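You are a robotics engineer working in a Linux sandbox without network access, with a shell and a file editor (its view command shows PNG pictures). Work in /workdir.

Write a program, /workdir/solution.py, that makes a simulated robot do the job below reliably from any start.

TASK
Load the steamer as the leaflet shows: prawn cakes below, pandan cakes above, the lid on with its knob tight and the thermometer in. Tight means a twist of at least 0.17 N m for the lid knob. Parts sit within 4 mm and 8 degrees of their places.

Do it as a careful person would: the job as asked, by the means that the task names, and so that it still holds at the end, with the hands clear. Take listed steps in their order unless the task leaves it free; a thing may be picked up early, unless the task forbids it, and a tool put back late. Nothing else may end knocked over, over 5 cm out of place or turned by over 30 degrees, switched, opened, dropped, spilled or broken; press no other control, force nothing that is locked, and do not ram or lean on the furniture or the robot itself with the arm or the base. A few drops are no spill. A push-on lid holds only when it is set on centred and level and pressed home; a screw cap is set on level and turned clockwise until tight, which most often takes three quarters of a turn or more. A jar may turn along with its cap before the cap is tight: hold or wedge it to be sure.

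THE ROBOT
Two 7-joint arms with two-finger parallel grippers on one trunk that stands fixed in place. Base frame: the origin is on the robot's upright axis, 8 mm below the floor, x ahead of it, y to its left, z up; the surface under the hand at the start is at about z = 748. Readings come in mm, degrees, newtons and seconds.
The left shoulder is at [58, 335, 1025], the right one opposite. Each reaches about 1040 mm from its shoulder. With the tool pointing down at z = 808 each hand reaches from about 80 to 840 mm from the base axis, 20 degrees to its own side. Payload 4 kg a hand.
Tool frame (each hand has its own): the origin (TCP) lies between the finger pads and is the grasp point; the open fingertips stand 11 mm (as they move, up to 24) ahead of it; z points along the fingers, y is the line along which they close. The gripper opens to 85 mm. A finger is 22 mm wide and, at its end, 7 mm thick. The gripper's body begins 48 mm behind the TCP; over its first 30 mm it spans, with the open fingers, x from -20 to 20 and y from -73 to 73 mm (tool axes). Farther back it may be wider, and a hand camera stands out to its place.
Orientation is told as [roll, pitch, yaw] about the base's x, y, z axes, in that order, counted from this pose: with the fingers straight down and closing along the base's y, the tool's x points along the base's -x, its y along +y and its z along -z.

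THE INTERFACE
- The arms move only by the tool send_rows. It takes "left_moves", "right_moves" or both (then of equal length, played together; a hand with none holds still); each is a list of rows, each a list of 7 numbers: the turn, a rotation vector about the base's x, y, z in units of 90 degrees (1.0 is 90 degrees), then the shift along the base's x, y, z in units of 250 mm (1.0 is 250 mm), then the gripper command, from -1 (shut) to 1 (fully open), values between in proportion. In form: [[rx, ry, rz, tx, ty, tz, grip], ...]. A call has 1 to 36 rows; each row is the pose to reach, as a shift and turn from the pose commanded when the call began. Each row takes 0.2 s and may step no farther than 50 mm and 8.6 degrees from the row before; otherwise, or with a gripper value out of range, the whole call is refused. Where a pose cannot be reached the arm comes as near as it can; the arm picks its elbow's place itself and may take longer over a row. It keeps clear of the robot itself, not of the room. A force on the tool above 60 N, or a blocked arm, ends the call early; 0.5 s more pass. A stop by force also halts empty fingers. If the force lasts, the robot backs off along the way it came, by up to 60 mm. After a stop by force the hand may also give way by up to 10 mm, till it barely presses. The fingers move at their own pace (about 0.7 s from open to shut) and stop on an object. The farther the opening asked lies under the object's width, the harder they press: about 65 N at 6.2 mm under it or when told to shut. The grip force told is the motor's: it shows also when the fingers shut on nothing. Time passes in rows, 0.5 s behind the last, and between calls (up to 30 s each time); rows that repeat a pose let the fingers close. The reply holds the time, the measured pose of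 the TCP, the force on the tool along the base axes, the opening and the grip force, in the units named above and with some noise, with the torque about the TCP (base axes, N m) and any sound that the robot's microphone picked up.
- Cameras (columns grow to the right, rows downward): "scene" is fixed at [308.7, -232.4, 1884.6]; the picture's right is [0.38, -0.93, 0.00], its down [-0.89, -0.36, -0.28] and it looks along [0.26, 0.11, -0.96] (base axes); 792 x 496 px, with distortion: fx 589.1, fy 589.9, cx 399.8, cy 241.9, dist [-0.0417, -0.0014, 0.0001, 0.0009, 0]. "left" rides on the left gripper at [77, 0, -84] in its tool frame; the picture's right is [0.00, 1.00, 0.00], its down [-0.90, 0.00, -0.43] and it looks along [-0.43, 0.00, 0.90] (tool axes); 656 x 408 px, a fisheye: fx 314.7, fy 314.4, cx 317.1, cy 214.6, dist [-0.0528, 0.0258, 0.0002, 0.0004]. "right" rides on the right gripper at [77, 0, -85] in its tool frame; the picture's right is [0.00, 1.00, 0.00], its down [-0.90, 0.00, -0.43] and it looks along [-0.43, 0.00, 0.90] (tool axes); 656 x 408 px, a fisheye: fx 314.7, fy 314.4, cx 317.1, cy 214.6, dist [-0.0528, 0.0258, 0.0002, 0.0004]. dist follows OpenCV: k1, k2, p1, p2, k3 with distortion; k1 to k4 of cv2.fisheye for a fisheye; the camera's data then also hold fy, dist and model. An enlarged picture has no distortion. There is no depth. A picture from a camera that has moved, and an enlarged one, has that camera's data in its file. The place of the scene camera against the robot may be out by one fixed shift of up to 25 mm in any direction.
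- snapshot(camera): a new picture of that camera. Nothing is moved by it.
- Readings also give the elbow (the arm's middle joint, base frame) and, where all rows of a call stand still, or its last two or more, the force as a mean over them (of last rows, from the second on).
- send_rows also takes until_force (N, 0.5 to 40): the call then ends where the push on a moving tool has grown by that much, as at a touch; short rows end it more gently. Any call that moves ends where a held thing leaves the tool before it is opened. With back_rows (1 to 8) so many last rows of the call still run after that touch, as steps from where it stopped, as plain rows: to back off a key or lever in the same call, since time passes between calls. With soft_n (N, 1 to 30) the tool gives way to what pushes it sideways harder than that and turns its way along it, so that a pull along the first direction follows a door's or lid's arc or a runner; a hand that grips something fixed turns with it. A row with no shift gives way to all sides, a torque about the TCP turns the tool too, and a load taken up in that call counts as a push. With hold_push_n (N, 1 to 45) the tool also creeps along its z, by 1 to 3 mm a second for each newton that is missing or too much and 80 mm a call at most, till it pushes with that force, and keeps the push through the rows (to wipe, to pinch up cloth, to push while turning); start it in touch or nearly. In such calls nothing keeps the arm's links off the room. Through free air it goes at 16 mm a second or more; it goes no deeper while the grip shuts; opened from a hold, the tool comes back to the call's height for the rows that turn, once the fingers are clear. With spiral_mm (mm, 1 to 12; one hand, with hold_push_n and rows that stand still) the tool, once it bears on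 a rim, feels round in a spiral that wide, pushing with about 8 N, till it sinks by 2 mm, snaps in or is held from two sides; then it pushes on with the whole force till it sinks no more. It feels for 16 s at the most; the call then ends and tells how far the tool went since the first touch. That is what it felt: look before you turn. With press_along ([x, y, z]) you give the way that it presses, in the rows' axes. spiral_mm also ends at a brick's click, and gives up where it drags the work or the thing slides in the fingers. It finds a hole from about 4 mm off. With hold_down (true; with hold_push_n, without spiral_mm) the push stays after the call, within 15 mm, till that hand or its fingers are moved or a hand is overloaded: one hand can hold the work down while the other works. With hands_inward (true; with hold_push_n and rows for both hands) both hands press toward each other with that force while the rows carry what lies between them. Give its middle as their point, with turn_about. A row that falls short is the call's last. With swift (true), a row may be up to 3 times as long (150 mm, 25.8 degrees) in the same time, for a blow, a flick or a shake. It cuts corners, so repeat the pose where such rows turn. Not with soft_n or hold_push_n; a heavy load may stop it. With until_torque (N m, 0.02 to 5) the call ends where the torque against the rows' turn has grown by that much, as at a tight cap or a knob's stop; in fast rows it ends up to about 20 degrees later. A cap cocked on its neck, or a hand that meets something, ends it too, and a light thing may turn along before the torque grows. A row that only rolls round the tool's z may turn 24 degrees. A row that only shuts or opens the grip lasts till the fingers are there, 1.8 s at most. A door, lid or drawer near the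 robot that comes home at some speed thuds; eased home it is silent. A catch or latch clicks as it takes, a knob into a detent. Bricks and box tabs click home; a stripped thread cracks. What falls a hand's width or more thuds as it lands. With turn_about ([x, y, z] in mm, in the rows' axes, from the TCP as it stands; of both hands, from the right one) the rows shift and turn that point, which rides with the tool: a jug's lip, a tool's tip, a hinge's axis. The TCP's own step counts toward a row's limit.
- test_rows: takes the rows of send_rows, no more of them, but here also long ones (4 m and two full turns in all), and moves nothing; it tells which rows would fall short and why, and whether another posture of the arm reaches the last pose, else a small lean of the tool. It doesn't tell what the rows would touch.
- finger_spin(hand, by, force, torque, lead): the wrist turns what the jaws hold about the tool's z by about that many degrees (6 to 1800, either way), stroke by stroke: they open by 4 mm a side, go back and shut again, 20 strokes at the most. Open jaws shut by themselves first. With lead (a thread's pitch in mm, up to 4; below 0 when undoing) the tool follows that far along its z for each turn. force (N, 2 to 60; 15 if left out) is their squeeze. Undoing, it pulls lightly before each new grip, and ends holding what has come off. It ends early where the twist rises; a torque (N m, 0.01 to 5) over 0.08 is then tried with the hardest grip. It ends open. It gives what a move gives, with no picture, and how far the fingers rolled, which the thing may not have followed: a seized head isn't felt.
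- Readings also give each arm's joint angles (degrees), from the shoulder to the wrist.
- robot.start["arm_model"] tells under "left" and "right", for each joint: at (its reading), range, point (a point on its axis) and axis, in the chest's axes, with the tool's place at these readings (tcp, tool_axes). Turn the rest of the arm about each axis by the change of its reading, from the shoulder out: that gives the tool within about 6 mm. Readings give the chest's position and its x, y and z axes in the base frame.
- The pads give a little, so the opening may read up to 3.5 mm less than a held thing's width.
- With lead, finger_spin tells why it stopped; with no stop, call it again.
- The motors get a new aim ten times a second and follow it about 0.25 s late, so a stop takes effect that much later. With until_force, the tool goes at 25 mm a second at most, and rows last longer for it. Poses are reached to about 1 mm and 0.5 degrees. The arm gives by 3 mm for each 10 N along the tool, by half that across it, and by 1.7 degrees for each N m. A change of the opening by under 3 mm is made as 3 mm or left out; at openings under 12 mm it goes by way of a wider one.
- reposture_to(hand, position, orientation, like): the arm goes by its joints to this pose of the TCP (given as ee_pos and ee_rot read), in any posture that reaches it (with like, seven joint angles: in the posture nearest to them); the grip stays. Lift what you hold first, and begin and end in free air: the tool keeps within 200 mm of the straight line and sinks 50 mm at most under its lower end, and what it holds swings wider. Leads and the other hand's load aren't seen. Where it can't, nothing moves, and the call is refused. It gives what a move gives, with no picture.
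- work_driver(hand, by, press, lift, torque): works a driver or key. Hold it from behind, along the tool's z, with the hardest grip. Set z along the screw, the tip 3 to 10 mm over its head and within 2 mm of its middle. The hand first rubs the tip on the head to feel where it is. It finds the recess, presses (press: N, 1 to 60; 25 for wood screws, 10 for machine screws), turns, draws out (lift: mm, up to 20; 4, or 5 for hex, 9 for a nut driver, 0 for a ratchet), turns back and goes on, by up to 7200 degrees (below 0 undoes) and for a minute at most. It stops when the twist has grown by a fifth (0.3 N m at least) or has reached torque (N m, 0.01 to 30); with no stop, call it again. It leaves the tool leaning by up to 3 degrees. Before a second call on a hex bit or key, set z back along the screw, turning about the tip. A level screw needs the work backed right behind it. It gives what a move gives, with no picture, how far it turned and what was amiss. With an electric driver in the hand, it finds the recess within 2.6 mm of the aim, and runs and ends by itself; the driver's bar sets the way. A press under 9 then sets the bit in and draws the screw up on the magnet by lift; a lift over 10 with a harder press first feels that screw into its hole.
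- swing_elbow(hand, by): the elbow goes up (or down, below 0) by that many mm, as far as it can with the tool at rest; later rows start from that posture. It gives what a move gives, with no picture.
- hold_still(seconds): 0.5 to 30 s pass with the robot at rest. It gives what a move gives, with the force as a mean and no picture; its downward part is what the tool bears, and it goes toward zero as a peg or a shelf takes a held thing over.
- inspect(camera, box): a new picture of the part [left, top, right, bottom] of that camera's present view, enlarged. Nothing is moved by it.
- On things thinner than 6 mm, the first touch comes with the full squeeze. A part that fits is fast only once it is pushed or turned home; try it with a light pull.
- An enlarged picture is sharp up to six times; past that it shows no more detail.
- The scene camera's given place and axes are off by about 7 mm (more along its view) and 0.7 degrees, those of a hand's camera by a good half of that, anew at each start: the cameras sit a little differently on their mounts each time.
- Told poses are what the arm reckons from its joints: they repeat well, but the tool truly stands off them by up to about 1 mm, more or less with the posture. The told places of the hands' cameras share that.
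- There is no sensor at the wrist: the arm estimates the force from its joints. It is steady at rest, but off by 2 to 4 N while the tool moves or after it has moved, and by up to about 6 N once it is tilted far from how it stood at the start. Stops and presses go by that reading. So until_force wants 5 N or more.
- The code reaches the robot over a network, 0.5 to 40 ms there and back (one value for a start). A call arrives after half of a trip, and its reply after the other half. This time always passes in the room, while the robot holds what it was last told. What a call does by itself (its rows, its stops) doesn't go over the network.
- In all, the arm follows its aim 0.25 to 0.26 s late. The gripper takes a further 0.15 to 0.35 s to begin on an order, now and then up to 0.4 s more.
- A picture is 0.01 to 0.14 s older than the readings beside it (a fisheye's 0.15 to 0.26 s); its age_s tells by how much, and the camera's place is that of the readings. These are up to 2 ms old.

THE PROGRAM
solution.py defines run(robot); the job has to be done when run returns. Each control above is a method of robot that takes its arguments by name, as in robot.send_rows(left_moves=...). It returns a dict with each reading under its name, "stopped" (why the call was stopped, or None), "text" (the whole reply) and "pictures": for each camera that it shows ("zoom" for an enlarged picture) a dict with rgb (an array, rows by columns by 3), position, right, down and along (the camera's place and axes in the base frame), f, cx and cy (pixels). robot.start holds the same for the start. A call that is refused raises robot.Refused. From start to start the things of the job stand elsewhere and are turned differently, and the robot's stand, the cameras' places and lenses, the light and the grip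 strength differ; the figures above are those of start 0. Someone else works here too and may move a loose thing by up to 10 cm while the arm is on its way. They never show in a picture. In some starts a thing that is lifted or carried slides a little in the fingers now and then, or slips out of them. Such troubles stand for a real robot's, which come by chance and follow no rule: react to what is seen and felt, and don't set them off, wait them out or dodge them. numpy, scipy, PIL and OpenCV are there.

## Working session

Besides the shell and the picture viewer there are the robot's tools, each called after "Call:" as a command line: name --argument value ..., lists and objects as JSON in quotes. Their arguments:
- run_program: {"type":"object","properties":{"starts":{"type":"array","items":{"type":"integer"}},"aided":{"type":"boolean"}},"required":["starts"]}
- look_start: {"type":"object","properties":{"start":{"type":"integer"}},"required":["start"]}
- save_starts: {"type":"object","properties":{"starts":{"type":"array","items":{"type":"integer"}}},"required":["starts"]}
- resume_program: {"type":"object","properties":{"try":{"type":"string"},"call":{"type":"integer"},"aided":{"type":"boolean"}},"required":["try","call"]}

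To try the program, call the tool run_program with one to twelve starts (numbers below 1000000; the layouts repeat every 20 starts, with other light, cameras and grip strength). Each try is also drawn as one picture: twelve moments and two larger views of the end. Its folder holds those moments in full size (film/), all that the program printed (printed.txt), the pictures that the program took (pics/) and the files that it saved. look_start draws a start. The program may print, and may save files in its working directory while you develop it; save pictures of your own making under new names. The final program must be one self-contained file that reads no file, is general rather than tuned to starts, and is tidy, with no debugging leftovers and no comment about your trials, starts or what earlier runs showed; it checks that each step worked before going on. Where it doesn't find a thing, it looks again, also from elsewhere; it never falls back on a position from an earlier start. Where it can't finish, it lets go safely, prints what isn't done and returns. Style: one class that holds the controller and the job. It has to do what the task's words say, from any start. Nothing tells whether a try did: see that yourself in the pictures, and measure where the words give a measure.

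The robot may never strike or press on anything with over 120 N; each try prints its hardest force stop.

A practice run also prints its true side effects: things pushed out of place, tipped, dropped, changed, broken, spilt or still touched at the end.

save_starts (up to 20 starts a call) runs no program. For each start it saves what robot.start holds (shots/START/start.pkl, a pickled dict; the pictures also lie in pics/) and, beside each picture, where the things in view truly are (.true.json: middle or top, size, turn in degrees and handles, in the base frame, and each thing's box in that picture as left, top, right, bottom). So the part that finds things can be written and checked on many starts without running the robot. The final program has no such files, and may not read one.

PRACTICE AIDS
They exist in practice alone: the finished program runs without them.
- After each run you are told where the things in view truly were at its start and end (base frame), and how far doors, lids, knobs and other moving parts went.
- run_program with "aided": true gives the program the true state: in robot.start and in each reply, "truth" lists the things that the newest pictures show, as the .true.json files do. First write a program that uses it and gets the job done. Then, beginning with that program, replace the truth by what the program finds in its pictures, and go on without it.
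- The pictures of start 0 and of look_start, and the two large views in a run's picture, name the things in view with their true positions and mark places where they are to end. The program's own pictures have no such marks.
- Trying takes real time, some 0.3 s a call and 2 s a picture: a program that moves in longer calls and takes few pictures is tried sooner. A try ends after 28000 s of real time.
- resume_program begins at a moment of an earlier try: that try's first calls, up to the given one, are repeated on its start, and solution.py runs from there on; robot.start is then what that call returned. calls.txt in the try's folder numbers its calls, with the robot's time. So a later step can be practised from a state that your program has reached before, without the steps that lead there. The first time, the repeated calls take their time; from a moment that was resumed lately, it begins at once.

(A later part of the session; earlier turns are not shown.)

Call:
run_program --starts '[500,501,502,503,504,505,506,507,508,509,510,511]'

```text
start 500: the program ran to its end; ended at 768 s after 413 calls; force stops 0; side effects: none; picture: runs/065_start500/film.png
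truly, at the start (base frame, mm): steamer pot middle [639.0, -21.0, 786.0], turned -94.0 degrees; steamer tier middle [719.0, 184.0, 771.0], turned -94.0 degrees; prawn rice cake middle [496.0, 289.0, 761.0], turned -134.0 degrees; prawn rice cake middle [708.0, 337.0, 761.0], turned -176.0 degrees; prawn rice cake middle [522.0, 420.0, 761.0], turned -156.0 degrees; prawn rice cake middle [577.0, 265.0, 761.0], turned -107.0 degrees; prawn rice cake middle [611.0, 401.0, 761.0], turned 155.0 degrees; steamer tier middle [696.0, -263.0, 771.0], turned -105.0 degrees; pandan rice cake middle [461.0, 48.0, 761.0], turned 47.0 degrees; pandan rice cake middle [538.0, 166.0, 761.0], turned -63.0 degrees; pandan rice cake middle [459.0, 141.0, 761.0], turned 2.0 degrees; pandan rice cake middle [453.0, -232.0, 761.0], turned -107.0 degrees; pandan rice cake middle [535.0, -274.0, 761.0], turned 101.0 degrees; steamer lid middle [522.0, -504.0, 774.0], turned 101.0 degrees; thermometer middle [801.0, -520.0, 764.0], turned 152.0 degrees; lid knob middle [748.0, -431.0, 760.0], turned 15.0 degrees
truly, at the end (base frame, mm): steamer pot middle [639.0, -21.0, 786.0], turned -94.0 degrees; steamer tier middle [640.0, -22.0, 839.0], turned -94.0 degrees; steamer tier middle [641.0, -23.0, 877.0], turned -94.0 degrees; pandan rice cake middle [682.0, -57.0, 874.0], turned 11.0 degrees; pandan rice cake middle [588.0, -18.0, 874.0], turned -42.0 degrees; pandan rice cake middle [629.0, 28.0, 874.0], turned -73.0 degrees; pandan rice cake middle [622.0, -72.0, 874.0], turned -60.0 degrees; pandan rice cake middle [687.0, 4.0, 874.0], turned 122.0 degrees; steamer lid middle [639.0, -22.0, 918.0], turned -94.0 degrees; thermometer middle [635.0, -79.0, 918.0], turned 171.0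 degrees; lid knob middle [639.0, -22.0, 944.0], turned 15.0 degrees; thermometer rest middle [682.0, -483.0, 765.0], turned -94.0 degrees; slotted steel die middle [470.0, -719.0, 758.0], turned -94.0 degrees; brass die middle [459.0, -809.0, 758.0], turned -94.0 degrees
The steamer is loaded.

start 501: the program ran to its end; ended at 802 s after 423 calls; force stops 0; side effects: none; picture: runs/065_start501/film.png
truly, at the start (base frame, mm): steamer pot middle [549.0, -92.0, 773.0], turned -89.0 degrees; steamer tier middle [674.0, 254.0, 758.0], turned 50.0 degrees; prawn rice cake middle [484.0, 353.0, 748.0], turned -116.0 degrees; prawn rice cake middle [392.0, 282.0, 748.0], turned -96.0 degrees; prawn rice cake middle [490.0, 262.0, 748.0], turned 2.0 degrees; prawn rice cake middle [392.0, 137.0, 748.0], turned -18.0 degrees; prawn rice cake middle [437.0, 47.0, 748.0], turned -89.0 degrees; steamer tier middle [625.0, -300.0, 758.0], turned -90.0 degrees; pandan rice cake middle [606.0, 52.0, 748.0], turned 8.0 degrees; pandan rice cake middle [491.0, 129.0, 748.0], turned 152.0 degrees; pandan rice cake middle [399.0, 402.0, 748.0], turned -51.0 degrees; pandan rice cake middle [463.0, -315.0, 748.0], turned 131.0 degrees; pandan rice cake middle [375.0, -288.0, 748.0], turned 145.0 degrees; steamer lid middle [468.0, -559.0, 761.0], turned 179.0 degrees; thermometer middle [641.0, -643.0, 752.0], turned -175.0 degrees; lid knob middle [741.0, -448.0, 747.0], turned -52.0 degrees
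truly, at the end (base frame, mm): steamer pot middle [549.0, -92.0, 773.0], turned -89.0 degrees; steamer tier middle [550.0, -92.0, 826.0], turned -17.0 degrees; prawn rice cake middle [535.0, -144.0, 823.0], turned -81.0 degrees; steamer tier middle [549.0, -92.0, 864.0], turned -89.0 degrees; pandan rice cake middle [592.0, -61.0, 861.0], turned -159.0 degrees; pandan rice cake middle [533.0, -42.0, 861.0], turned 117.0 degrees; pandan rice cake middle [534.0, -143.0, 861.0], turned 82.0 degrees; pandan rice cake middle [593.0, -121.0, 861.0], turned 95.0 degrees; pandan rice cake middle [498.0, -92.0, 861.0], turned 134.0 degrees; steamer lid middle [549.0, -92.0, 905.0], turned -91.0 degrees; thermometer middle [547.0, -148.0, 905.0], turned 87.0 degrees; lid knob middle [549.0, -92.0, 931.0], turned -18.0 degrees; thermometer rest middle [639.0, -514.0, 752.0], turned -90.0 degrees; slotted steel die middle [446.0, -766.0, 745.0], turned -90.0 degrees; brass die middle [441.0, -856.0, 745.0], turned -90.0 degrees; wooden cradle middle [571.0, -865.0, 743.0], turned -90.0 degrees
The steamer is loaded.

start 502: the program ran to its end; ended at 786 s after 415 calls; force stops 0; side effects: none; picture: runs/065_start502/film.png
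truly, at the start (base frame, mm): steamer pot middle [514.0, -71.0, 770.0], turned -88.0 degrees; steamer tier middle [611.0, 150.0, 755.0], turned -92.0 degrees; prawn rice cake middle [368.0, 314.0, 745.0], turned -99.0 degrees; prawn rice cake middle [459.0, 123.0, 745.0], turned 18.0 degrees; prawn rice cake middle [356.0, 230.0, 745.0], turned -112.0 degrees; prawn rice cake middle [473.0, 367.0, 745.0], turned 57.0 degrees; prawn rice cake middle [569.0, 360.0, 745.0], turned 87.0 degrees; steamer tier middle [644.0, -328.0, 755.0], turned -88.0 degrees; pandan rice cake middle [369.0, 74.0, 745.0], turned 21.0 degrees; pandan rice cake middle [453.0, 221.0, 745.0], turned -45.0 degrees; pandan rice cake middle [347.0, 391.0, 745.0], turned -62.0 degrees; pandan rice cake middle [432.0, -267.0, 745.0], turned 175.0 degrees; pandan rice cake middle [343.0, -233.0, 745.0], turned -25.0 degrees; steamer lid middle [455.0, -437.0, 758.0], turned -88.0 degrees; thermometer middle [721.0, -458.0, 742.0], turned 102.0 degrees; lid knob middle [580.0, -576.0, 744.0], turned 25.0 degrees
truly, at the end (base frame, mm): steamer pot middle [514.0, -71.0, 770.0], turned -88.0 degrees; steamer tier middle [513.0, -71.0, 823.0], turned -88.0 degrees; prawn rice cake middle [460.0, -72.0, 820.0], turned 120.0 degrees; steamer tier middle [514.0, -72.0, 861.0], turned -88.0 degrees; pandan rice cake middle [500.0, -122.0, 858.0], turned -120.0 degrees; pandan rice cake middle [497.0, -21.0, 858.0], turned -91.0 degrees; pandan rice cake middle [461.0, -73.0, 858.0], turned 35.0 degrees; pandan rice cake middle [558.0, -102.0, 858.0], turned 129.0 degrees; pandan rice cake middle [555.0, -40.0, 858.0], turned -47.0 degrees; steamer lid middle [515.0, -71.0, 902.0], turned -89.0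 degrees; thermometer middle [515.0, -126.0, 902.0], turned 51.0 degrees; lid knob middle [515.0, -71.0, 928.0], turned 32.0 degrees; thermometer rest middle [628.0, -508.0, 749.0], turned -88.0 degrees; slotted steel die middle [441.0, -764.0, 742.0], turned -88.0 degrees; brass die middle [439.0, -854.0, 742.0], turned -88.0 degrees; wooden cradle middle [569.0, -860.0, 740.0], turned -88.0 degrees
The steamer is loaded.

start 503: the program ran to its end; ended at 945 s after 473 calls; force stops 0; side effects: none; picture: runs/065_start503/film.png
truly, at the start (base frame, mm): steamer pot middle [469.0, -3.0, 775.0], turned -87.0 degrees; steamer tier middle [538.0, 226.0, 760.0], turned -90.0 degrees; prawn rice cake middle [514.0, 403.0, 750.0], turned 6.0 degrees; prawn rice cake middle [380.0, 198.0, 750.0], turned 169.0 degrees; prawn rice cake middle [376.0, 477.0, 750.0], turned -29.0 degrees; prawn rice cake middle [341.0, 374.0, 750.0], turned 132.0 degrees; prawn rice cake middle [589.0, 377.0, 750.0], turned 4.0 degrees; steamer tier middle [538.0, -240.0, 760.0], turned -92.0 degrees; pandan rice cake middle [432.0, 383.0, 750.0], turned 56.0 degrees; pandan rice cake middle [291.0, 151.0, 750.0], turned 0.0 degrees; pandan rice cake middle [357.0, 279.0, 750.0], turned -161.0 degrees; pandan rice cake middle [336.0, -176.0, 750.0], turned 165.0 degrees; pandan rice cake middle [389.0, -251.0, 750.0], turned 0.0 degrees; steamer lid middle [380.0, -391.0, 763.0], turned -92.0 degrees; thermometer middle [393.0, -575.0, 754.0], turned 87.0 degrees; lid knob middle [713.0, -335.0, 749.0], turned -74.0 degrees
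truly, at the end (base frame, mm): steamer pot middle [469.0, -3.0, 775.0], turned -87.0 degrees; steamer tier middle [469.0, -3.0, 828.0], turned -88.0 degrees; prawn rice cake middle [513.0, -32.0, 825.0], turned -65.0 degrees; steamer tier middle [470.0, -3.0, 866.0], turned -89.0 degrees; pandan rice cake middle [513.0, -35.0, 863.0], turned 15.0 degrees; pandan rice cake middle [417.0, -4.0, 863.0], turned 38.0 degrees; pandan rice cake middle [453.0, 48.0, 863.0], turned 142.0 degrees; pandan rice cake middle [512.0, 28.0, 863.0], turned 179.0 degrees; pandan rice cake middle [456.0, -54.0, 863.0], turned 15.0 degrees; steamer lid middle [470.0, -3.0, 907.0], turned -88.0 degrees; thermometer middle [473.0, -59.0, 907.0], turned 71.0 degrees; lid knob middle [470.0, -3.0, 933.0], turned 12.0 degrees; thermometer rest middle [541.0, -455.0, 754.0], turned -92.0 degrees; slotted steel die middle [336.0, -697.0, 747.0], turned -92.0 degrees
Setback: the upper tier is not where it was
Setback: the lid slipped out of the right hand
The steamer is loaded.

start 504: the program ran to its end; ended at 803 s after 436 calls; force stops 0; side effects: none; picture: runs/065_start504/film.png
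truly, at the start (base frame, mm): steamer pot middle [565.0, -29.0, 774.0], turned -85.0 degrees; steamer tier middle [619.0, 203.0, 759.0], turned -89.0 degrees; prawn rice cake middle [545.0, 348.0, 749.0], turned 143.0 degrees; prawn rice cake middle [389.0, 277.0, 749.0], turned 83.0 degrees; prawn rice cake middle [431.0, 384.0, 749.0], turned 76.0 degrees; prawn rice cake middle [462.0, 304.0, 749.0], turned -83.0 degrees; prawn rice cake middle [662.0, 376.0, 749.0], turned 111.0 degrees; steamer tier middle [626.0, -254.0, 759.0], turned -87.0 degrees; pandan rice cake middle [392.0, 143.0, 749.0], turned -56.0 degrees; pandan rice cake middle [379.0, 11.0, 749.0], turned 103.0 degrees; pandan rice cake middle [460.0, 223.0, 749.0], turned -88.0 degrees; pandan rice cake middle [384.0, -138.0, 749.0], turned 106.0 degrees; pandan rice cake middle [405.0, -233.0, 749.0], turned -103.0 degrees; steamer lid middle [485.0, -501.0, 762.0], turned 176.0 degrees; thermometer middle [493.0, -244.0, 753.0], turned -24.0 degrees; lid knob middle [643.0, -395.0, 748.0], turned -69.0 degrees
truly, at the end (base frame, mm): steamer pot middle [565.0, -29.0, 774.0], turned -85.0 degrees; steamer tier middle [565.0, -28.0, 827.0], turned -85.0 degrees; prawn rice cake middle [611.0, -55.0, 825.0], turned 113.0 degrees; steamer tier middle [567.0, -28.0, 865.0], turned -86.0 degrees; pandan rice cake middle [514.0, -32.0, 863.0], turned -15.0 degrees; pandan rice cake middle [612.0, -56.0, 863.0], turned 70.0 degrees; pandan rice cake middle [547.0, 22.0, 863.0], turned -144.0 degrees; pandan rice cake middle [554.0, -79.0, 863.0], turned 146.0 degrees; pandan rice cake middle [607.0, 7.0, 863.0], turned -83.0 degrees; steamer lid middle [567.0, -28.0, 906.0], turned -86.0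 degrees; thermometer middle [572.0, -85.0, 906.0], turned 93.0 degrees; lid knob middle [567.0, -28.0, 932.0], turned 10.0 degrees; thermometer rest middle [644.0, -465.0, 758.0], turned -89.0 degrees; slotted steel die middle [455.0, -719.0, 746.0], turned -89.0 degrees; brass die middle [452.0, -809.0, 746.0], turned -89.0 degrees; wooden cradle middle [582.0, -816.0, 745.0], turned -89.0 degrees
Setback: the lower tier is not where it was
The steamer is loaded.

start 505: the program ran to its end; ended at 846 s after 436 calls; force stops 0; side effects: none; picture: runs/065_start505/film.png
truly, at the start (base frame, mm): steamer pot middle [575.0, 46.0, 775.0], turned -88.0 degrees; steamer tier middle [714.0, 267.0, 760.0], turned -86.0 degrees; prawn rice cake middle [410.0, 471.0, 750.0], turned -32.0 degrees; prawn rice cake middle [514.0, 414.0, 750.0], turned -75.0 degrees; prawn rice cake middle [616.0, 522.0, 750.0], turned 107.0 degrees; prawn rice cake middle [551.0, 326.0, 750.0], turned -121.0 degrees; prawn rice cake middle [588.0, 427.0, 750.0], turned -98.0 degrees; steamer tier middle [697.0, -199.0, 760.0], turned -83.0 degrees; pandan rice cake middle [543.0, 209.0, 750.0], turned 38.0 degrees; pandan rice cake middle [525.0, 512.0, 750.0], turned -62.0 degrees; pandan rice cake middle [448.0, 314.0, 750.0], turned 26.0 degrees; pandan rice cake middle [395.0, -107.0, 750.0], turned -111.0 degrees; pandan rice cake middle [517.0, -121.0, 750.0], turned -130.0 degrees; steamer lid middle [520.0, -346.0, 763.0], turned -86.0 degrees; thermometer middle [458.0, -203.0, 747.0], turned -93.0 degrees; lid knob middle [894.0, -292.0, 748.0], turned 56.0 degrees
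truly, at the end (base frame, mm): steamer pot middle [575.0, 46.0, 775.0], turned -88.0 degrees; steamer tier middle [575.0, 47.0, 828.0], turned -88.0 degrees; prawn rice cake middle [557.0, 96.0, 825.0], turned -113.0 degrees; steamer tier middle [575.0, 46.0, 866.0], turned -88.0 degrees; pandan rice cake middle [620.0, 16.0, 863.0], turned 28.0 degrees; pandan rice cake middle [557.0, 97.0, 863.0], turned -85.0 degrees; pandan rice cake middle [616.0, 81.0, 863.0], turned 77.0 degrees; pandan rice cake middle [561.0, -3.0, 863.0], turned -72.0 degrees; pandan rice cake middle [522.0, 44.0, 863.0], turned -152.0 degrees; steamer lid middle [574.0, 46.0, 907.0], turned -88.0 degrees; thermometer middle [576.0, -9.0, 907.0], turned 75.0 degrees; lid knob middle [574.0, 46.0, 932.0], turned 83.0 degrees; thermometer rest middle [690.0, -391.0, 754.0], turned -88.0 degrees; slotted steel die middle [503.0, -647.0, 747.0], turned -88.0 degrees; brass die middle [501.0, -737.0, 747.0], turned -88.0 degrees
Setback: the fingers did not close on the pandan cake 10
The steamer is loaded.

start 506: the program ran to its end; ended at 784 s after 442 calls; force stops 0; side effects: none; picture: runs/065_start506/film.png
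truly, at the start (base frame, mm): steamer pot middle [515.0, 9.0, 783.0], turned -90.0 degrees; steamer tier middle [621.0, 226.0, 768.0], turned -88.0 degrees; prawn rice cake middle [374.0, 446.0, 758.0], turned -43.0 degrees; prawn rice cake middle [383.0, 305.0, 758.0], turned 136.0 degrees; prawn rice cake middle [464.0, 408.0, 758.0], turned -153.0 degrees; prawn rice cake middle [479.0, 329.0, 758.0], turned -1.0 degrees; prawn rice cake middle [586.0, 380.0, 758.0], turned 133.0 degrees; steamer tier middle [561.0, -233.0, 768.0], turned -90.0 degrees; pandan rice cake middle [570.0, 466.0, 758.0], turned 149.0 degrees; pandan rice cake middle [359.0, 170.0, 758.0], turned -104.0 degrees; pandan rice cake middle [467.0, 198.0, 758.0], turned -17.0 degrees; pandan rice cake middle [692.0, 55.0, 758.0], turned 103.0 degrees; pandan rice cake middle [391.0, -259.0, 758.0], turned 69.0 degrees; steamer lid middle [436.0, -511.0, 771.0], turned -167.0 degrees; thermometer middle [692.0, -430.0, 756.0], turned 29.0 degrees; lid knob middle [392.0, -187.0, 757.0], turned 75.0 degrees
truly, at the end (base frame, mm): steamer pot middle [514.0, 11.0, 783.0], turned -90.0 degrees; steamer tier middle [515.0, 9.0, 836.0], turned -90.0 degrees; prawn rice cake middle [499.0, 59.0, 833.0], turned -74.0 degrees; steamer tier middle [514.0, 7.0, 874.0], turned -92.0 degrees; pandan rice cake middle [498.0, 59.0, 871.0], turned 133.0 degrees; pandan rice cake middle [551.0, -9.0, 877.0], turned -151.0 degrees; pandan rice cake middle [460.0, 10.0, 871.0], turned 12.0 degrees; pandan rice cake middle [559.0, 38.0, 871.0], turned 74.0 degrees; pandan rice cake middle [496.0, -41.0, 871.0], turned 114.0 degrees; steamer lid middle [515.0, 8.0, 915.0], turned -91.0 degrees; thermometer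 middle [515.0, -48.0, 915.0], turned 93.0 degrees; lid knob middle [515.0, 8.0, 941.0], turned 106.0 degrees; thermometer rest middle [612.0, -431.0, 762.0], turned -90.0 degrees; slotted steel die middle [416.0, -680.0, 755.0], turned -90.0 degrees; wooden cradle middle [540.0, -781.0, 753.0], turned -90.0 degrees; brass die middle [410.0, -770.0, 755.0], turned -90.0 degrees
The steamer is loaded.

start 507: the program ran to its end; ended at 1206 s after 584 calls; force stops 0; side effects: none; picture: runs/065_start507/film.png
truly, at the start (base frame, mm): steamer pot middle [551.0, -3.0, 782.0], turned -94.0 degrees; steamer tier middle [703.0, 250.0, 767.0], turned -104.0 degrees; prawn rice cake middle [451.0, 358.0, 757.0], turned -83.0 degrees; prawn rice cake middle [464.0, 465.0, 757.0], turned 136.0 degrees; prawn rice cake middle [548.0, 364.0, 757.0], turned -103.0 degrees; prawn rice cake middle [560.0, 436.0, 757.0], turned -107.0 degrees; prawn rice cake middle [768.0, 409.0, 757.0], turned 23.0 degrees; steamer tier middle [666.0, -235.0, 767.0], turned -96.0 degrees; pandan rice cake middle [440.0, 251.0, 757.0], turned -170.0 degrees; pandan rice cake middle [486.0, 147.0, 757.0], turned 63.0 degrees; pandan rice cake middle [519.0, 274.0, 757.0], turned 101.0 degrees; pandan rice cake middle [471.0, -148.0, 757.0], turned -152.0 degrees; pandan rice cake middle [495.0, -251.0, 757.0], turned -178.0 degrees; steamer lid middle [473.0, -402.0, 770.0], turned -97.0 degrees; thermometer middle [649.0, -403.0, 761.0], turned -144.0 degrees; lid knob middle [808.0, -356.0, 756.0], turned 64.0 degrees
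truly, at the end (base frame, mm): steamer pot middle [551.0, -3.0, 782.0], turned -94.0 degrees; steamer tier middle [550.0, -2.0, 835.0], turned -166.0 degrees; prawn rice cake middle [591.0, -36.0, 832.0], turned -123.0 degrees; steamer tier middle [550.0, -3.0, 873.0], turned -94.0 degrees; pandan rice cake middle [537.0, 48.0, 870.0], turned 128.0 degrees; pandan rice cake middle [591.0, -38.0, 870.0], turned 36.0 degrees; pandan rice cake middle [498.0, 1.0, 870.0], turned 109.0 degrees; pandan rice cake middle [596.0, 25.0, 870.0], turned -134.0 degrees; pandan rice cake middle [531.0, -53.0, 870.0], turned 157.0 degrees; steamer lid middle [549.0, -3.0, 914.0], turned -96.0 degrees; thermometer middle [649.0, -403.0, 761.0], turned -144.0 degrees; lid knob middle [549.0, -3.0, 940.0], turned 100.0 degrees; thermometer rest middle [652.0, -453.0, 761.0], turned -93.0 degrees; slotted steel die middle [440.0, -690.0, 754.0], turned -94.0 degrees; brass die middle [429.0, -779.0, 754.0], turned -94.0 degrees
Setback: the fingers did not close on the pandan cake 5
Setback: the fingers met something at the thermometer
Setback: the fingers met something at the thermometer
Setback: the fingers met something at the thermometer
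Setback: the fingers met something at the thermometer
Setback: the fingers met something at the thermometer
Setback: the fingers met something at the thermometer
Setback: the fingers met something at the thermometer
Setback: the fingers met something at the thermometer
Setback: the fingers met something at the thermometer
Not done: the thermometer

start 508: the program ran to its end; ended at 830 s after 440 calls; force stops 0; side effects: none; picture: runs/065_start508/film.png
truly, at the start (base frame, mm): steamer pot middle [526.0, -107.0, 778.0], turned -92.0 degrees; steamer tier middle [650.0, 151.0, 763.0], turned -107.0 degrees; prawn rice cake middle [409.0, 288.0, 753.0], turned -92.0 degrees; prawn rice cake middle [389.0, 50.0, 753.0], turned 114.0 degrees; prawn rice cake middle [469.0, 217.0, 753.0], turned -80.0 degrees; prawn rice cake middle [551.0, 364.0, 753.0], turned 41.0 degrees; prawn rice cake middle [385.0, 219.0, 753.0], turned 22.0 degrees; steamer tier middle [605.0, -335.0, 763.0], turned -92.0 degrees; pandan rice cake middle [470.0, 58.0, 753.0], turned -103.0 degrees; pandan rice cake middle [398.0, 360.0, 753.0], turned 63.0 degrees; pandan rice cake middle [485.0, 128.0, 753.0], turned -104.0 degrees; pandan rice cake middle [346.0, -148.0, 753.0], turned 22.0 degrees; pandan rice cake middle [461.0, -279.0, 753.0], turned -27.0 degrees; steamer lid middle [455.0, -579.0, 766.0], turned -103.0 degrees; thermometer middle [643.0, -480.0, 750.0], turned -127.0 degrees; lid knob middle [372.0, -373.0, 752.0], turned -36.0 degrees
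truly, at the end (base frame, mm): steamer pot middle [526.0, -107.0, 778.0], turned -92.0 degrees; steamer tier middle [524.0, -106.0, 831.0], turned -164.0 degrees; prawn rice cake middle [507.0, -157.0, 828.0], turned -66.0 degrees; steamer tier middle [524.0, -107.0, 869.0], turned -93.0 degrees; pandan rice cake middle [469.0, -105.0, 866.0], turned -81.0 degrees; pandan rice cake middle [504.0, -157.0, 866.0], turned 179.0 degrees; pandan rice cake middle [508.0, -56.0, 866.0], turned 140.0 degrees; pandan rice cake middle [565.0, -140.0, 866.0], turned 67.0 degrees; pandan rice cake middle [568.0, -79.0, 866.0], turned -5.0 degrees; steamer lid middle [525.0, -109.0, 910.0], turned -94.0 degrees; thermometer middle [521.0, -165.0, 910.0], turned 81.0 degrees; lid knob middle [525.0, -109.0, 936.0], turned 2.0 degrees; thermometer rest middle [608.0, -551.0, 757.0], turned -92.0 degrees; slotted steel die middle [404.0, -793.0, 750.0], turned -92.0 degrees; wooden cradle middle [525.0, -898.0, 748.0], turned -92.0 degrees; brass die middle [395.0, -883.0, 750.0], turned -92.0 degrees
The steamer is loaded.

start 509: the program ran to its end; ended at 977 s after 517 calls; force stops 0; side effects: none; picture: runs/065_start509/film.png
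truly, at the start (base frame, mm): steamer pot middle [606.0, -67.0, 777.0], turned -85.0 degrees; steamer tier middle [644.0, 190.0, 762.0], turned -85.0 degrees; prawn rice cake middle [456.0, 391.0, 752.0], turned -133.0 degrees; prawn rice cake middle [433.0, 246.0, 752.0], turned -37.0 degrees; prawn rice cake middle [384.0, 350.0, 752.0], turned -178.0 degrees; prawn rice cake middle [628.0, 433.0, 752.0], turned 94.0 degrees; prawn rice cake middle [536.0, 321.0, 752.0], turned 90.0 degrees; steamer tier middle [692.0, -309.0, 762.0], turned -86.0 degrees; pandan rice cake middle [447.0, 170.0, 752.0], turned -75.0 degrees; pandan rice cake middle [442.0, 93.0, 752.0], turned 105.0 degrees; pandan rice cake middle [645.0, 353.0, 752.0], turned 107.0 degrees; pandan rice cake middle [451.0, -305.0, 752.0], turned 89.0 degrees; pandan rice cake middle [547.0, -276.0, 752.0], turned -176.0 degrees; steamer lid middle [520.0, -466.0, 765.0], turned -84.0 degrees; thermometer middle [876.0, -356.0, 760.0], turned -73.0 degrees; lid knob middle [779.0, -549.0, 751.0], turned 17.0 degrees
truly, at the end (base frame, mm): steamer pot middle [606.0, -67.0, 777.0], turned -85.0 degrees; steamer tier middle [608.0, -67.0, 830.0], turned -85.0 degrees; steamer tier middle [607.0, -67.0, 868.0], turned -86.0 degrees; pandan rice cake middle [589.0, -18.0, 865.0], turned -120.0 degrees; pandan rice cake middle [555.0, -71.0, 865.0], turned 144.0 degrees; pandan rice cake middle [654.0, -95.0, 865.0], turned 39.0 degrees; pandan rice cake middle [594.0, -117.0, 865.0], turned 164.0 degrees; pandan rice cake middle [649.0, -33.0, 865.0], turned -149.0 degrees; steamer lid middle [606.0, -67.0, 909.0], turned -86.0 degrees; thermometer middle [610.0, -124.0, 909.0], turned -147.0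 degrees; lid knob middle [606.0, -67.0, 935.0], turned 49.0 degrees; thermometer rest middle [704.0, -485.0, 756.0], turned -86.0 degrees; slotted steel die middle [527.0, -749.0, 749.0], turned -86.0 degrees; brass die middle [529.0, -839.0, 749.0], turned -86.0 degrees
Setback: the lower tier slipped out of the left hand
Setback: the lower tier is not where it was
Setback: the upper tier slipped out of the right hand
Setback: stopped in row 1 (right hand): the held thing left the tool; the commanded pose is now the measured one
The steamer is loaded.

start 510: the program ran to its end; ended at 850 s after 441 calls; force stops 0; side effects: none; picture: runs/065_start510/film.png
truly, at the start (base frame, mm): steamer pot middle [433.0, 2.0, 768.0], turned 96.0 degrees; steamer tier middle [581.0, 265.0, 753.0], turned -86.0 degrees; prawn rice cake middle [389.0, 381.0, 743.0], turned -162.0 degrees; prawn rice cake middle [326.0, 296.0, 743.0], turned -107.0 degrees; prawn rice cake middle [379.0, 149.0, 743.0], turned -82.0 degrees; prawn rice cake middle [436.0, 313.0, 743.0], turned -79.0 degrees; prawn rice cake middle [316.0, 447.0, 743.0], turned -1.0 degrees; steamer tier middle [592.0, -206.0, 753.0], turned -80.0 degrees; pandan rice cake middle [476.0, 461.0, 743.0], turned 110.0 degrees; pandan rice cake middle [324.0, 215.0, 743.0], turned 73.0 degrees; pandan rice cake middle [409.0, 223.0, 743.0], turned -84.0 degrees; pandan rice cake middle [366.0, -152.0, 743.0], turned 156.0 degrees; pandan rice cake middle [431.0, -258.0, 743.0], turned -33.0 degrees; steamer lid middle [463.0, -508.0, 756.0], turned 180.0 degrees; thermometer middle [768.0, -340.0, 747.0], turned -36.0 degrees; lid knob middle [715.0, -496.0, 742.0], turned -126.0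 degrees
truly, at the end (base frame, mm): steamer pot middle [433.0, 2.0, 768.0], turned 96.0 degrees; steamer tier middle [433.0, 2.0, 821.0], turned -84.0 degrees; prawn rice cake middle [380.0, -4.0, 818.0], turned -90.0 degrees; steamer tier middle [434.0, 2.0, 859.0], turned -85.0 degrees; pandan rice cake middle [382.0, -3.0, 856.0], turned 175.0 degrees; pandan rice cake middle [414.0, 50.0, 856.0], turned 31.0 degrees; pandan rice cake middle [480.0, -26.0, 856.0], turned -103.0 degrees; pandan rice cake middle [422.0, -50.0, 856.0], turned -68.0 degrees; pandan rice cake middle [474.0, 37.0, 856.0], turned -4.0 degrees; steamer lid middle [433.0, 3.0, 900.0], turned -84.0 degrees; thermometer middle [439.0, -53.0, 900.0], turned 75.0 degrees; lid knob middle [433.0, 3.0, 926.0], turned -75.0 degrees; thermometer rest middle [623.0, -428.0, 747.0], turned -85.0 degrees; slotted steel die middle [452.0, -696.0, 740.0], turned -85.0 degrees; wooden cradle middle [586.0, -783.0, 738.0], turned -85.0 degrees; brass die middle [456.0, -786.0, 740.0], turned -85.0 degrees
The steamer is loaded.

start 511: the program ran to its end; ended at 806 s after 441 calls; force stops 0; side effects: none; picture: runs/065_start511/film.png
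truly, at the start (base frame, mm): steamer pot middle [498.0, 5.0, 780.0], turned -92.0 degrees; steamer tier middle [597.0, 260.0, 765.0], turned -93.0 degrees; prawn rice cake middle [446.0, 255.0, 755.0], turned -145.0 degrees; prawn rice cake middle [676.0, 423.0, 755.0], turned -2.0 degrees; prawn rice cake middle [424.0, 452.0, 755.0], turned -135.0 degrees; prawn rice cake middle [346.0, 196.0, 755.0], turned -95.0 degrees; prawn rice cake middle [328.0, 471.0, 755.0], turned -32.0 degrees; steamer tier middle [591.0, -220.0, 765.0], turned -85.0 degrees; pandan rice cake middle [400.0, 360.0, 755.0], turned 51.0 degrees; pandan rice cake middle [423.0, 166.0, 755.0], turned 124.0 degrees; pandan rice cake middle [542.0, 456.0, 755.0], turned -12.0 degrees; pandan rice cake middle [352.0, -154.0, 755.0], turned -96.0 degrees; pandan rice cake middle [410.0, -282.0, 755.0], turned -165.0 degrees; steamer lid middle [409.0, -453.0, 768.0], turned 10.0 degrees; thermometer middle [777.0, -288.0, 763.0], turned -57.0 degrees; lid knob middle [566.0, -490.0, 753.0], turned -61.0 degrees
truly, at the end (base frame, mm): steamer pot middle [497.0, 4.0, 780.0], turned -92.0 degrees; steamer tier middle [495.0, 3.0, 833.0], turned -92.0 degrees; prawn rice cake middle [481.0, 55.0, 830.0], turned -28.0 degrees; prawn rice cake middle [540.0, 33.0, 830.0], turned -41.0 degrees; steamer tier middle [496.0, 4.0, 871.0], turned -97.0 degrees; pandan rice cake middle [533.0, -34.0, 870.0], turned 16.0 degrees; pandan rice cake middle [441.0, 14.0, 870.0], turned 122.0 degrees; pandan rice cake middle [485.0, 55.0, 868.0], turned -9.0 degrees; pandan rice cake middle [469.0, -43.0, 870.0], turned -96.0 degrees; pandan rice cake middle [541.0, 31.0, 868.0], turned -142.0 degrees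; steamer lid middle [497.0, 4.0, 912.0], turned -91.0 degrees; thermometer middle [496.0, -52.0, 912.0], turned -141.0 degrees; lid knob middle [497.0, 4.0, 938.0], turned -53.0 degrees; thermometer rest middle [587.0, -425.0, 759.0], turned -90.0 degrees; slotted steel die middle [391.0, -674.0, 752.0], turned -90.0 degrees; wooden cradle middle [515.0, -775.0, 750.0], turned -90.0 degrees
The steamer is loaded.
```

```bash
cd /workdir; ls runs/065_start506 | head; ls runs/065_start506/pics | wc -l; ls -t dev/*.py | head -30 | tr '\n' ' '; echo; for f in dev/x5.py dev/x6.py dev/x7.py; do echo "== $f"; cat $f; done; sed -n '300,306p' runs/065_start506/calls.txt | cut -c1-400
```

```text
calls.txt
film
film.png
pics
printed.txt
solution.py
252
dev/sol.py dev/p3.py dev/ed.py dev/x8.py dev/x4.py dev/p2.py dev/unused.py dev/p1.py dev/p3_v7.py dev/p2_v7.py dev/p1_v7.py dev/v8.py dev/v9.py dev/v6.py dev/v7.py dev/p3_v6.py dev/p2_v6.py dev/p1_v6.py dev/u18.py dev/u17.py dev/x7.py dev/u16.py dev/u15.py dev/u14.py dev/x6.py dev/p3_v5.py dev/p2_v5.py dev/p1_v5.py dev/u13.py dev/u12.py 
== dev/x5.py

V={'v':0,'kind':'R'}
def hold_lid(self,lid):
    yaw=bearing(lid.axes[:,0]); at,axes=fork_pose(lid.at,yaw)
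    self.travel("right", at + Z * 22, axes, 24)
    if self.move("right", at, shift=4, until_force=8) and self.aim["right"][2] > at[2] + 3: raise RuntimeError("met grommet")
    self.set_opening("right", 0)
    shift = flat(self.parts["upper tier"].at - lid.at); shift = unit(shift) * min(norm(shift), 2) * (norm(shift) < 5)
    lift,tilt,up=[(3,0,2),(4.5,1.0,3.2)][V['v']]
    self.move("right", at+shift+Z*lift, turn(tilt*toward(yaw+90))@axes, shift=1.5)
    state(self,'held')
    return shift + Z * up
Dev.hold_lid=hold_lid
_stroke=Dev.stroke
def stroke(s,seat,end,lean):
    h=s.aim['left'][6]
    if V['kind']=='F':
        s.round_knob(seat,end,lean,until_torque=0.7)
        if s.screwed<500: return False
        s.set_opening('left',44); s.set_opening('left',30); s.round_knob(seat,h,lean,until_torque=0.7); V['n']+=1
        return V['n']==3
    if V['kind']=='T' and not V['n']:
        V['n']=1; s.set_opening('left',44); s.round_knob(seat,h-60,lean); s.set_opening('left',0); s.round_knob(seat,h,lean); s.screwed=1385; return False
    return _stroke(s,seat,end,lean)
Dev.stroke=stroke
def state(s,tag):
    if tag=='held': s.robot.snapshot(camera='left')
    else: s.examine_top('right',KNOBBED_LID)
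    log('STATE',repr((tag,V['kind'],V['v'],[(t['name'][:12],*t['centre'],t['yaw'],t['tilt'],*t['foot_top_z']) for t in S['truth'] if abs(t['centre'][0]-s.parts['pot'].at[0])<70 and abs(t['centre'][1]-s.parts['pot'].at[1])<70])))
    T=[t for t in S['truth'] if t['name']=='steamer tier']; L=[t for t in S['truth'] if t['name']=='steamer lid']
    if tag!='held' and len(T)==2 and L:
        u=s.parts['upper tier']; s.parts['upper tier']=u._replace(at=flat(s.parts['lid'].at+np.subtract(max(T,key=lambda t:t['centre'][2])['centre'],L[0]['centre']))+Z*u.at[2])
_tighten=Dev.tighten
def tighten(s):
    k0=np.random.default_rng().integers(2); state(s,'start')
    for k,kind in enumerate('F'*8+'R'+'T'*9):
        V.update(v=int(k+k0)%2,kind=kind,n=0)
        SteamerLoader.persist(s,partial(_tighten,s),1); state(s,'after')
        if kind!='F': SteamerLoader.persist(s,s.straighten_lid,3); state(s,'straight')
    return True
Dev.tighten=tighten
== dev/x6.py

def state(s,tag,kind):
    s.robot.inspect(camera='left',box=[200,60,440,340])
    L=[(t['name'][:12],*t['centre'],t['yaw'],t['tilt'],*t['foot_top_z']) for t in S['truth'] if abs(t['centre'][0]-s.parts['pot'].at[0])<70 and abs(t['centre'][1]-s.parts['pot'].at[1])<70]
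    log('STATE',repr((tag,kind,0,L)))
    g=lambda n:np.array(max((t for t in L if t[0]==n),key=lambda t:t[3])[1:5])
    return g('steamer lid'),g('steamer tier'),g('steamer pot')
_tighten=Dev.tighten
def tighten(s):
    rng=np.random.default_rng(); SteamerLoader.persist(s,partial(_tighten,s),2); SteamerLoader.persist(s,s.straighten_lid,3)
    lid=s.examine_top('right',KNOBBED_LID); s.park('right')
    seat=lid.at+Z*KNOB_SEAT; ahead=bearing(lid.at-SHOULDER['left'])
    s.travel('left',*grip_pose(KNOB,seat+Z*20,ahead),48); seat+=s.knob_offset(seat,ahead,0)
    l,t,p=state(s,'start','S'); l0=l.copy(); up=lambda l,z:grip_pose(KNOB,seat+flat(l[:3]-l0[:3])+Z*(z-4),ahead)
    fork=lambda l,d=0:fork_pose(lid.at+flat(l[:3]-l0[:3])+d,bearing(lid.axes[:,0])+l[3]-l0[3])
    s.travel('right',*fork(l,Z*22),24); t0=time.time()
    while time.time()-t0<1200:
        for kind in 'ABW':
          try:
            if kind=='W':
                c=unit(flat(p[:3]-l[:3]))*min(norm(p[:2]-l[:2]),2); d=3.3*toward(rng.uniform(0,360))
                s.move('left',*up(l,0)); s.set_opening('left',30); s.move('left',by=c+d,shift=1.5); state(s,'push',kind)
                s.move('left',by=-d,axes=tool(ahead+np.clip(p[3]-l[3],-4,4)),shift=1.5); s.set_opening('left',44); s.move('left',by=Z*22); l,t,p=state(s,'back',kind)
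            else:
                e=flat(rng.normal(0,.3,3)); c=unit(flat(t[:3]-l[:3]))*min(norm(t[:2]-l[:2]),2)
                s.play('right',[coordinates(*fork(l,e+Z*z),s.aim['right'][6]) for z in (22,0)],shift=6)
                s.set_opening('right',0 if kind=='A' else 14.5); state(s,'close',kind)
                s.move('right',by=c+Z*3,shift=1.5); state(s,'lift',kind)
                s.move('right',by=-Z*3,shift=1.5); s.set_opening('right',24); s.move('right',by=Z*22); l,t,p=state(s,'open',kind)
          except RuntimeError as x:
            print('Setback',x); s.set_opening('left',44); s.set_opening('right',24); s.move('left',*up(l,22)); s.move('right',*fork(l,Z*22)); l,t,p=state(s,'fail',kind)
    return True
Dev.tighten=tighten
== dev/x7.py

V=dict(l=0,e=0,d=0,kind='R',n=0,on=False,ph='')
def state(s,tag):
    s.robot.inspect(camera='right' if V['ph'].startswith('st') else 'left',box=[220,80,420,300])
    L=[(t['name'][:12],*t['centre'],t['yaw'],t['tilt']) for t in S['truth'] if abs(t['centre'][0]-s.parts['pot'].at[0])<80 and abs(t['centre'][1]-s.parts['pot'].at[1])<80]
    log('STATE',repr((tag,V['ph'],'',L))); return L
_play=Dev.play
def play(s,h,stops,*a,**k):
    try: return _play(s,h,stops,*a,**k)
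    finally:
        c=sys._getframe(2).f_code.co_name
        if V['on'] and c not in('park','look_down','make_ready'): V['k']=V.get('k',0)+1; state(s,h[0]+c+('%d'%s.opening[h])+('.%d'%V['k'] if V['ph'][:2] in('st','li','do') else ''))
Dev.play=play
def phase(p): V.update(ph=p,k=0,on=True)
def hold_lid(s,lid):
    yaw=bearing(lid.axes[:,0]); at,axes=fork_pose(lid.at,yaw)
    s.travel("right", at + Z * 22, axes, 24); phase('close')
    if s.move("right", at, shift=4, until_force=8) and s.aim["right"][2] > at[2] + 3: raise RuntimeError("met grommet")
    s.set_opening("right", 0)
    shift = flat(s.parts["upper tier"].at - lid.at); shift = unit(shift) * min(norm(shift), 2) * (norm(shift) < 5)
    phase('lift%d'%V['l'])
    if V['l']==0: s.move("right", at+shift+Z*3, axes, shift=1.5)
    if V['l']==1: s.move("right", at+Z*3.5, axes); s.move("right", at+shift+Z*3.5, axes)
    if V['l']==2: s.play("right", [coordinates(at+Z*z, axes, s.aim['right'][6]) for z in (7,3.5)]); s.move("right", at+shift+Z*3.5, axes)
    phase('free%d'%V['l'])
    return shift + Z * 2
def tighten1(s):
    V['on']=False
    lid = s.examine_top("right", KNOBBED_LID)
    T=[t for t in S['truth'] if t['name']=='steamer tier']; L=[t for t in S['truth'] if t['name']=='steamer lid']
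    u=s.parts['upper tier']; s.parts['upper tier']=u._replace(at=flat(lid.at+np.subtract(max(T,key=lambda t:t['centre'][2])['centre'],L[0]['centre']))+Z*u.at[2])
    seat, ahead = lid.at + Z * KNOB_SEAT, bearing(lid.at - SHOULDER["left"])
    short = norm(overreach("left", *grip_pose(KNOB, seat, 0)))
    lean, half = (short / 3.2, 50) if short > 11 else (0, 100)
    s.park("right")
    s.travel("left", *grip_pose(KNOB, seat + Z * 20, ahead - half, lean), KNOB.grip.loose)
    seat += np.mean([s.knob_offset(seat, heading, lean) for heading in (ahead - half, ahead + half)], 0)
    seat += hold_lid(s,lid)
    h=ahead+half
    if V['kind']=='L':
        phase('drop'); s.set_opening('right',36); V['on']=False; s.move('right',by=Z*20); return True
    if V['kind']=='R':
        s.round_knob(seat, h, lean, until_force=10)
        while True:
            s.set_opening("left", 30); b=min(1400-s.screwed,2*half); s.round_knob(seat-Z*.5,h-b,lean,until_torque=.7)
            s.set_opening('left',44); s.round_knob(seat,h,lean)
            if s.screwed>1399: break
        s.set_opening('left',0)
    else:
        h-=RNG.uniform(0,2*half-95)
        s.round_knob(seat,h-40,lean); s.set_opening('left',0); s.round_knob(seat,h,lean); s.screwed=1410
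    phase('feel%d'%V['e'])
    s.set_opening('right',19); up=Z*(1.5 if V['e'] else -.5)
    s.round_knob(seat+up,h,lean)
    tight=s.turn_by_feel(seat+up,h-95,lean)
    phase('down%d%d'%(V['e'],V['d']))
    s.set_opening("right", 36)
    s.round_knob(seat+up*V['e'], s.aim["left"][6] + wrap(s.yaw - bearing(lid.axes[:, 0])) + 2, lean)
    s.move("left", by=Z * (-2+1.5*V['d'])-up*V['e'])
    s.set_opening("left", 44); V['on']=False
    for hand in SIDE: s.move(hand, by=Z * 20, shift=10)
    if not tight: print('not tight')
    return True
RNG=np.random.default_rng()
def tighten(s):
    t0=time.time(); k=0
    while time.time()-t0<3600:
        V.update(l=int(RNG.integers(3)),e=int(RNG.integers(2)),d=int(RNG.integers(2)),kind='R' if k==0 else 'TLL'[k%3]); k+=1
        ok=SteamerLoader.persist(s,partial(tighten1,s),1)
        if not ok and k==1: k=0
        if V['kind']!='L' or not ok:
            phase('st'); SteamerLoader.persist(s,s.straighten_lid,2); V['on']=False
    return True
Dev.tighten=tighten
300 531.9 s inspect
301 533.2 s send_rows
302 534.9 s send_rows
303 536.7 s send_rows
304 537.8 s send_rows
305 541.4 s send_rows
306 541.4 s inspect
```

```bash
cd /workdir && ls runs/065_start506/pics | tail -24 | tr '\n' ' '; echo; awk '$1>=295' runs/065_start506/calls.txt | awk '{printf "%s:%s%s ", $1,$2,($4=="send_rows"?"":"["$4"]")}'; echo; echo; awk '$1>=295' runs/065_start511/calls.txt | awk '{printf "%s:%s%s ", $1,$2,($4=="send_rows"?"":"["$4"]")}'; echo; cat dev/u17.py dev/u18.py; ls runs | tr '\n' ' ' | tail -c 1500
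```

```text
461_zoom.json 461_zoom.png 463_right.json 463_right.png 464_zoom.json 464_zoom.png 465_zoom.json 465_zoom.png 466_zoom.json 466_zoom.png 467_zoom.json 467_zoom.png 469_zoom.json 469_zoom.png 471_zoom.json 471_zoom.png 472_right.json 472_right.png 475_zoom.json 475_zoom.png 481_zoom.json 481_zoom.png 489_zoom.json 489_zoom.png 
295:524.9[inspect] 296:529.1 297:529.1[inspect] 298:529.2[snapshot] 299:531.9 300:531.9[inspect] 301:533.2 302:534.9 303:536.7 304:537.8 305:541.4 306:541.4[inspect] 307:541.6[snapshot] 308:542.9 309:544.6 310:545.7 311:547.0 312:551.5 313:551.5[inspect] 314:556.3 315:558.6[reposture_to] 316:561.3 317:561.3[inspect] 318:568.2 319:572.9 320:573.8 321:573.8[inspect] 322:576.9 323:578.1 324:578.1[inspect] 325:583.5 326:585.2 327:586.5 328:587.3 329:588.0 330:589.4 331:590.5 332:593.2 333:594.3 334:595.4 335:598.1 336:599.2 337:600.3 338:602.9 339:604.0 340:605.1 341:607.8 342:608.9 343:610.0 344:612.6 345:613.8 346:614.7 347:617.5 348:618.6 349:619.7 350:622.4 351:623.5 352:624.6 353:627.3 354:628.4 355:629.5 356:632.1 357:633.2 358:634.3 359:637.0 360:638.0 361:639.1 362:641.8 363:642.9 364:644.0 365:647.0 366:648.2 367:649.3 368:651.9 369:653.0 370:654.1 371:656.9 372:657.9 373:659.0 374:659.8 375:661.0 376:662.6 377:663.5 378:664.5 379:665.4 380:666.3 381:667.2 382:668.1 383:669.0 384:669.9 385:670.8 386:671.8 387:672.7 388:673.6 389:674.6 390:675.5 391:676.6 392:678.2 393:679.0 394:680.1 395:681.7 396:682.6 397:685.4 398:689.2[reposture_to] 399:692.6 400:697.2 401:697.9[reposture_to] 402:703.0 403:703.0[inspect] 404:709.0 405:710.7 406:712.0 407:712.9 408:714.0 409:714.7 410:715.4 411:717.4 412:718.7 413:722.6 414:722.6[inspect] 415:728.8 416:728.9[snapshot] 417:730.6[inspect] 418:731.0[inspect] 419:731.2[inspect] 420:731.5[inspect] 421:734.5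 422:734.5[inspect] 423:738.6 424:738.6[inspect] 425:738.7[snapshot] 426:750.7 427:750.7[inspect] 428:752.0 429:753.7 430:754.8 431:755.9 432:760.0 433:760.1[inspect] 434:761.2 435:764.7 436:765.8 437:767.1 438:772.4 439:773.9[reposture_to] 440:779.3 441:779.3[inspect] 442:784.2 

295:538.2 296:539.3 297:540.0 298:540.7 299:542.2 300:544.0 301:546.8 302:547.9 303:548.8 304:551.5 305:552.6 306:554.3 307:557.0 308:558.1 309:559.6 310:562.4 311:563.5 312:564.8 313:567.5 314:568.5 315:569.7 316:572.4 317:573.5 318:574.8 319:577.5 320:578.7 321:580.2 322:583.0 323:584.1 324:585.4 325:588.1 326:589.1 327:590.3 328:593.0 329:594.1 330:595.4 331:598.2 332:599.4 333:600.9 334:603.8 335:604.9 336:606.2 337:608.9 338:610.0 339:611.1 340:613.9 341:615.0 342:616.5 343:617.4 344:618.5 345:620.2 346:621.2 347:622.2 348:623.3 349:624.2 350:625.1 351:626.1 352:627.0 353:627.9 354:628.8 355:629.9 356:630.8 357:631.7 358:632.7 359:633.8 360:634.8 361:635.5 362:637.4 363:638.3 364:639.2 365:641.9 366:645.7[reposture_to] 367:648.4 368:653.1 369:654.0[reposture_to] 370:657.8 371:657.8[inspect] 372:663.6 373:665.0 374:666.4 375:667.3 376:668.4 377:669.3 378:670.0 379:671.2 380:672.5 381:674.6 382:674.7[inspect] 383:681.6 384:683.0 385:684.2 386:685.1 387:686.4 388:687.1 389:688.6 390:690.7 391:692.0 392:695.4 393:695.4[inspect] 394:702.0 395:702.0[snapshot] 396:703.1[inspect] 397:703.5[inspect] 398:703.9[inspect] 399:704.2[inspect] 400:707.1 401:707.1[inspect] 402:711.3 403:711.3[inspect] 404:711.4[snapshot] 405:717.7 406:717.7[inspect] 407:719.4 408:721.1 409:722.5 410:723.6 411:729.3 412:730.7 413:732.2 414:733.6 415:734.9 416:740.0 417:741.8[reposture_to] 418:745.3 419:745.4[inspect] 420:751.4 421:751.4[inspect] 422:753.9 423:754.0[inspect] 424:754.0[snapshot] 425:770.8 426:770.8[inspect] 427:772.4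 428:774.1 429:775.4 430:776.5 431:781.3 432:781.3[inspect] 433:782.5 434:786.0 435:787.5 436:788.8 437:794.2 438:796.0[reposture_to] 439:801.3 440:801.4[inspect] 441:806.3 
import sys; a=sys.argv[1:]; sys.argv=sys.argv[:1]
from u15 import *
N=collections.Counter(); K=collections.Counter(); T=collections.Counter()
for D in sorted(sum((glob.glob('/workdir/runs/'+x+'*') for x in a),[])):
    prev=None; out=[]; P=collections.Counter()
    for l in open(D+'/log.txt'):
        if ' PRINT ' in l: P[l.split('PRINT')[1].strip().replace('Setback: ','')[:45]]+=1
        if ' STATE ' in l:
            tag,kind,d=parse(l)
            if not(len(d['pot']) and len(d['lid']) and len(d['tier'])==2): continue
            if prev and prev['lid'][0,4]<4:
                for k in('prawn','pandan'): prev[k]=prev[k][prev[k][:,4]<2]
                c={k:ch(prev[k],d[k],d['pot'][0]) for k in d}
                Y=[y for k in('prawn','pandan') for _,y in c[k]]
                tilt=any(abs(y[4])>4 for y in Y); ev=tilt or any(abs(y[3])>2.5 for y in Y) or abs(c['tier'][-1][1][3])>1.5
                N[kind,tag]+=1; K[kind,tag]+=ev; T[kind,tag]+=tilt
                if ev: out.append('%s %s%s'%(l.split()[2],kind,'!'*tilt))
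            prev=d
    print(D[-3:],*out,dict(P))
for ph in sorted({k[0] for k in N}): print(ph,'  '.join('%s %d%s/%d'%(k[1].replace('set_opening','o').replace('straighten_lid','m').replace('tighten1','m').replace('hold_lid','m'),K[k],'!'*T[k],N[k]) for k in sorted(N,key=lambda k:k[1].split('.')[-1]) if k[0]==ph and (N[k]>8 or K[k])))
import sys,re; a=sys.argv[1:]; sys.argv=sys.argv[:1]
from u15 import *
np.set_printoptions(precision=1,suppress=True,linewidth=200)
rows=[]
for D in sorted(sum((glob.glob('/workdir/runs/'+x+'*') for x in a),[])):
    prev=None; last=None; R=[]
    for l in open(D+'/log.txt'):
        if ' r play' in l or ' r move<' in l: last=l
        if ' STATE ' in l:
            tag,kind,d=parse(l)
            if not(len(d['pot']) and len(d['lid']) and len(d['tier'])==2): continue
            if prev and kind=='close' and tag=='rset_opening0' and prev['lid'][0,4]<4:
                for k in('prawn','pandan'): prev[k]=prev[k][prev[k][:,4]<2]
                c={k:ch(prev[k],d[k],d['pot'][0]) for k in d}
                Y=[y for k in('prawn','pandan') for _,y in c[k]]
                tilt=any(abs(y[4])>4 for y in Y); ev=tilt or any(abs(y[3])>2.5 for y in Y) or abs(c['tier'][-1][1][3])>1.5
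                T=lambda d:d['tier'][d['tier'][:,2].argmax()]
                e=np.array(re.search(r' e \[(.*?)\]',last)[1].split(),float)
                R.append([int(D[-3:]),ev,tilt,*(prev['lid'][0]-T(prev))[:2],*(d['lid'][0]-T(d))[:2],*(d['lid'][0]-prev['lid'][0]),*e])
            prev=d
    R=np.array(R); rows.append(R); print(D[-3:],len(R),R[:,1].sum(),'mean move',R[:,7:12].mean(0),'sd',R[:,7:12].std(0),'e',R[:,12:].mean(0))
R=np.vstack(rows)
print(R[R[:,1]>0])
for name,v in(('pre',np.hypot(*R[:,3:5].T)),('post',np.hypot(*R[:,5:7].T)),('move',np.hypot(*R[:,7:9].T))):
    print(name,[(round(x,1),int(R[abs(v-x)<.01,1].sum()),int((abs(v-x)<.01).sum())) for x in np.unique(v)])
 046_start304 047_start320 047_start321 047_start322 047_start323 047_start325 047_start326 047_start327 047_start329 048_start320 049_start327 050_start323 051_start308 052_start400 052_start401 052_start402 052_start403 052_start404 052_start405 052_start406 052_start407 052_start408 052_start409 052_start410 052_start411 053_start412 053_start413 053_start414 053_start415 053_start416 053_start417 053_start418 053_start419 053_start433 053_start435 053_start437 053_start439 054_start435 055_start435 056_start435 057_start400 057_start402 057_start403 057_start404 057_start409 057_start410 057_start411 057_start412 057_start414 057_start416 057_start418 057_start435 058_start440 058_start441 058_start455 059_start414 060_start403 061_start402 061_start403 061_start404 061_start406 061_start407 061_start408 061_start409 061_start410 061_start411 061_start412 061_start414 061_start417 062_start400 062_start401 062_start402 062_start403 062_start404 062_start405 062_start406 062_start407 062_start408 062_start409 062_start410 062_start411 063_start403 063_start406 063_start408 063_start410 063_start412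 063_start413 063_start414 063_start415 063_start416 063_start417 063_start418 063_start419 064_start401 064_start403 064_start406 064_start408 064_start410 064_start412 064_start414 064_start417 064_start418 064_start419 065_start500 065_start501 065_start502 065_start503 065_start504 065_start505 065_start506 065_start507 065_start508 065_start509 065_start510 065_start511 tmp 
```

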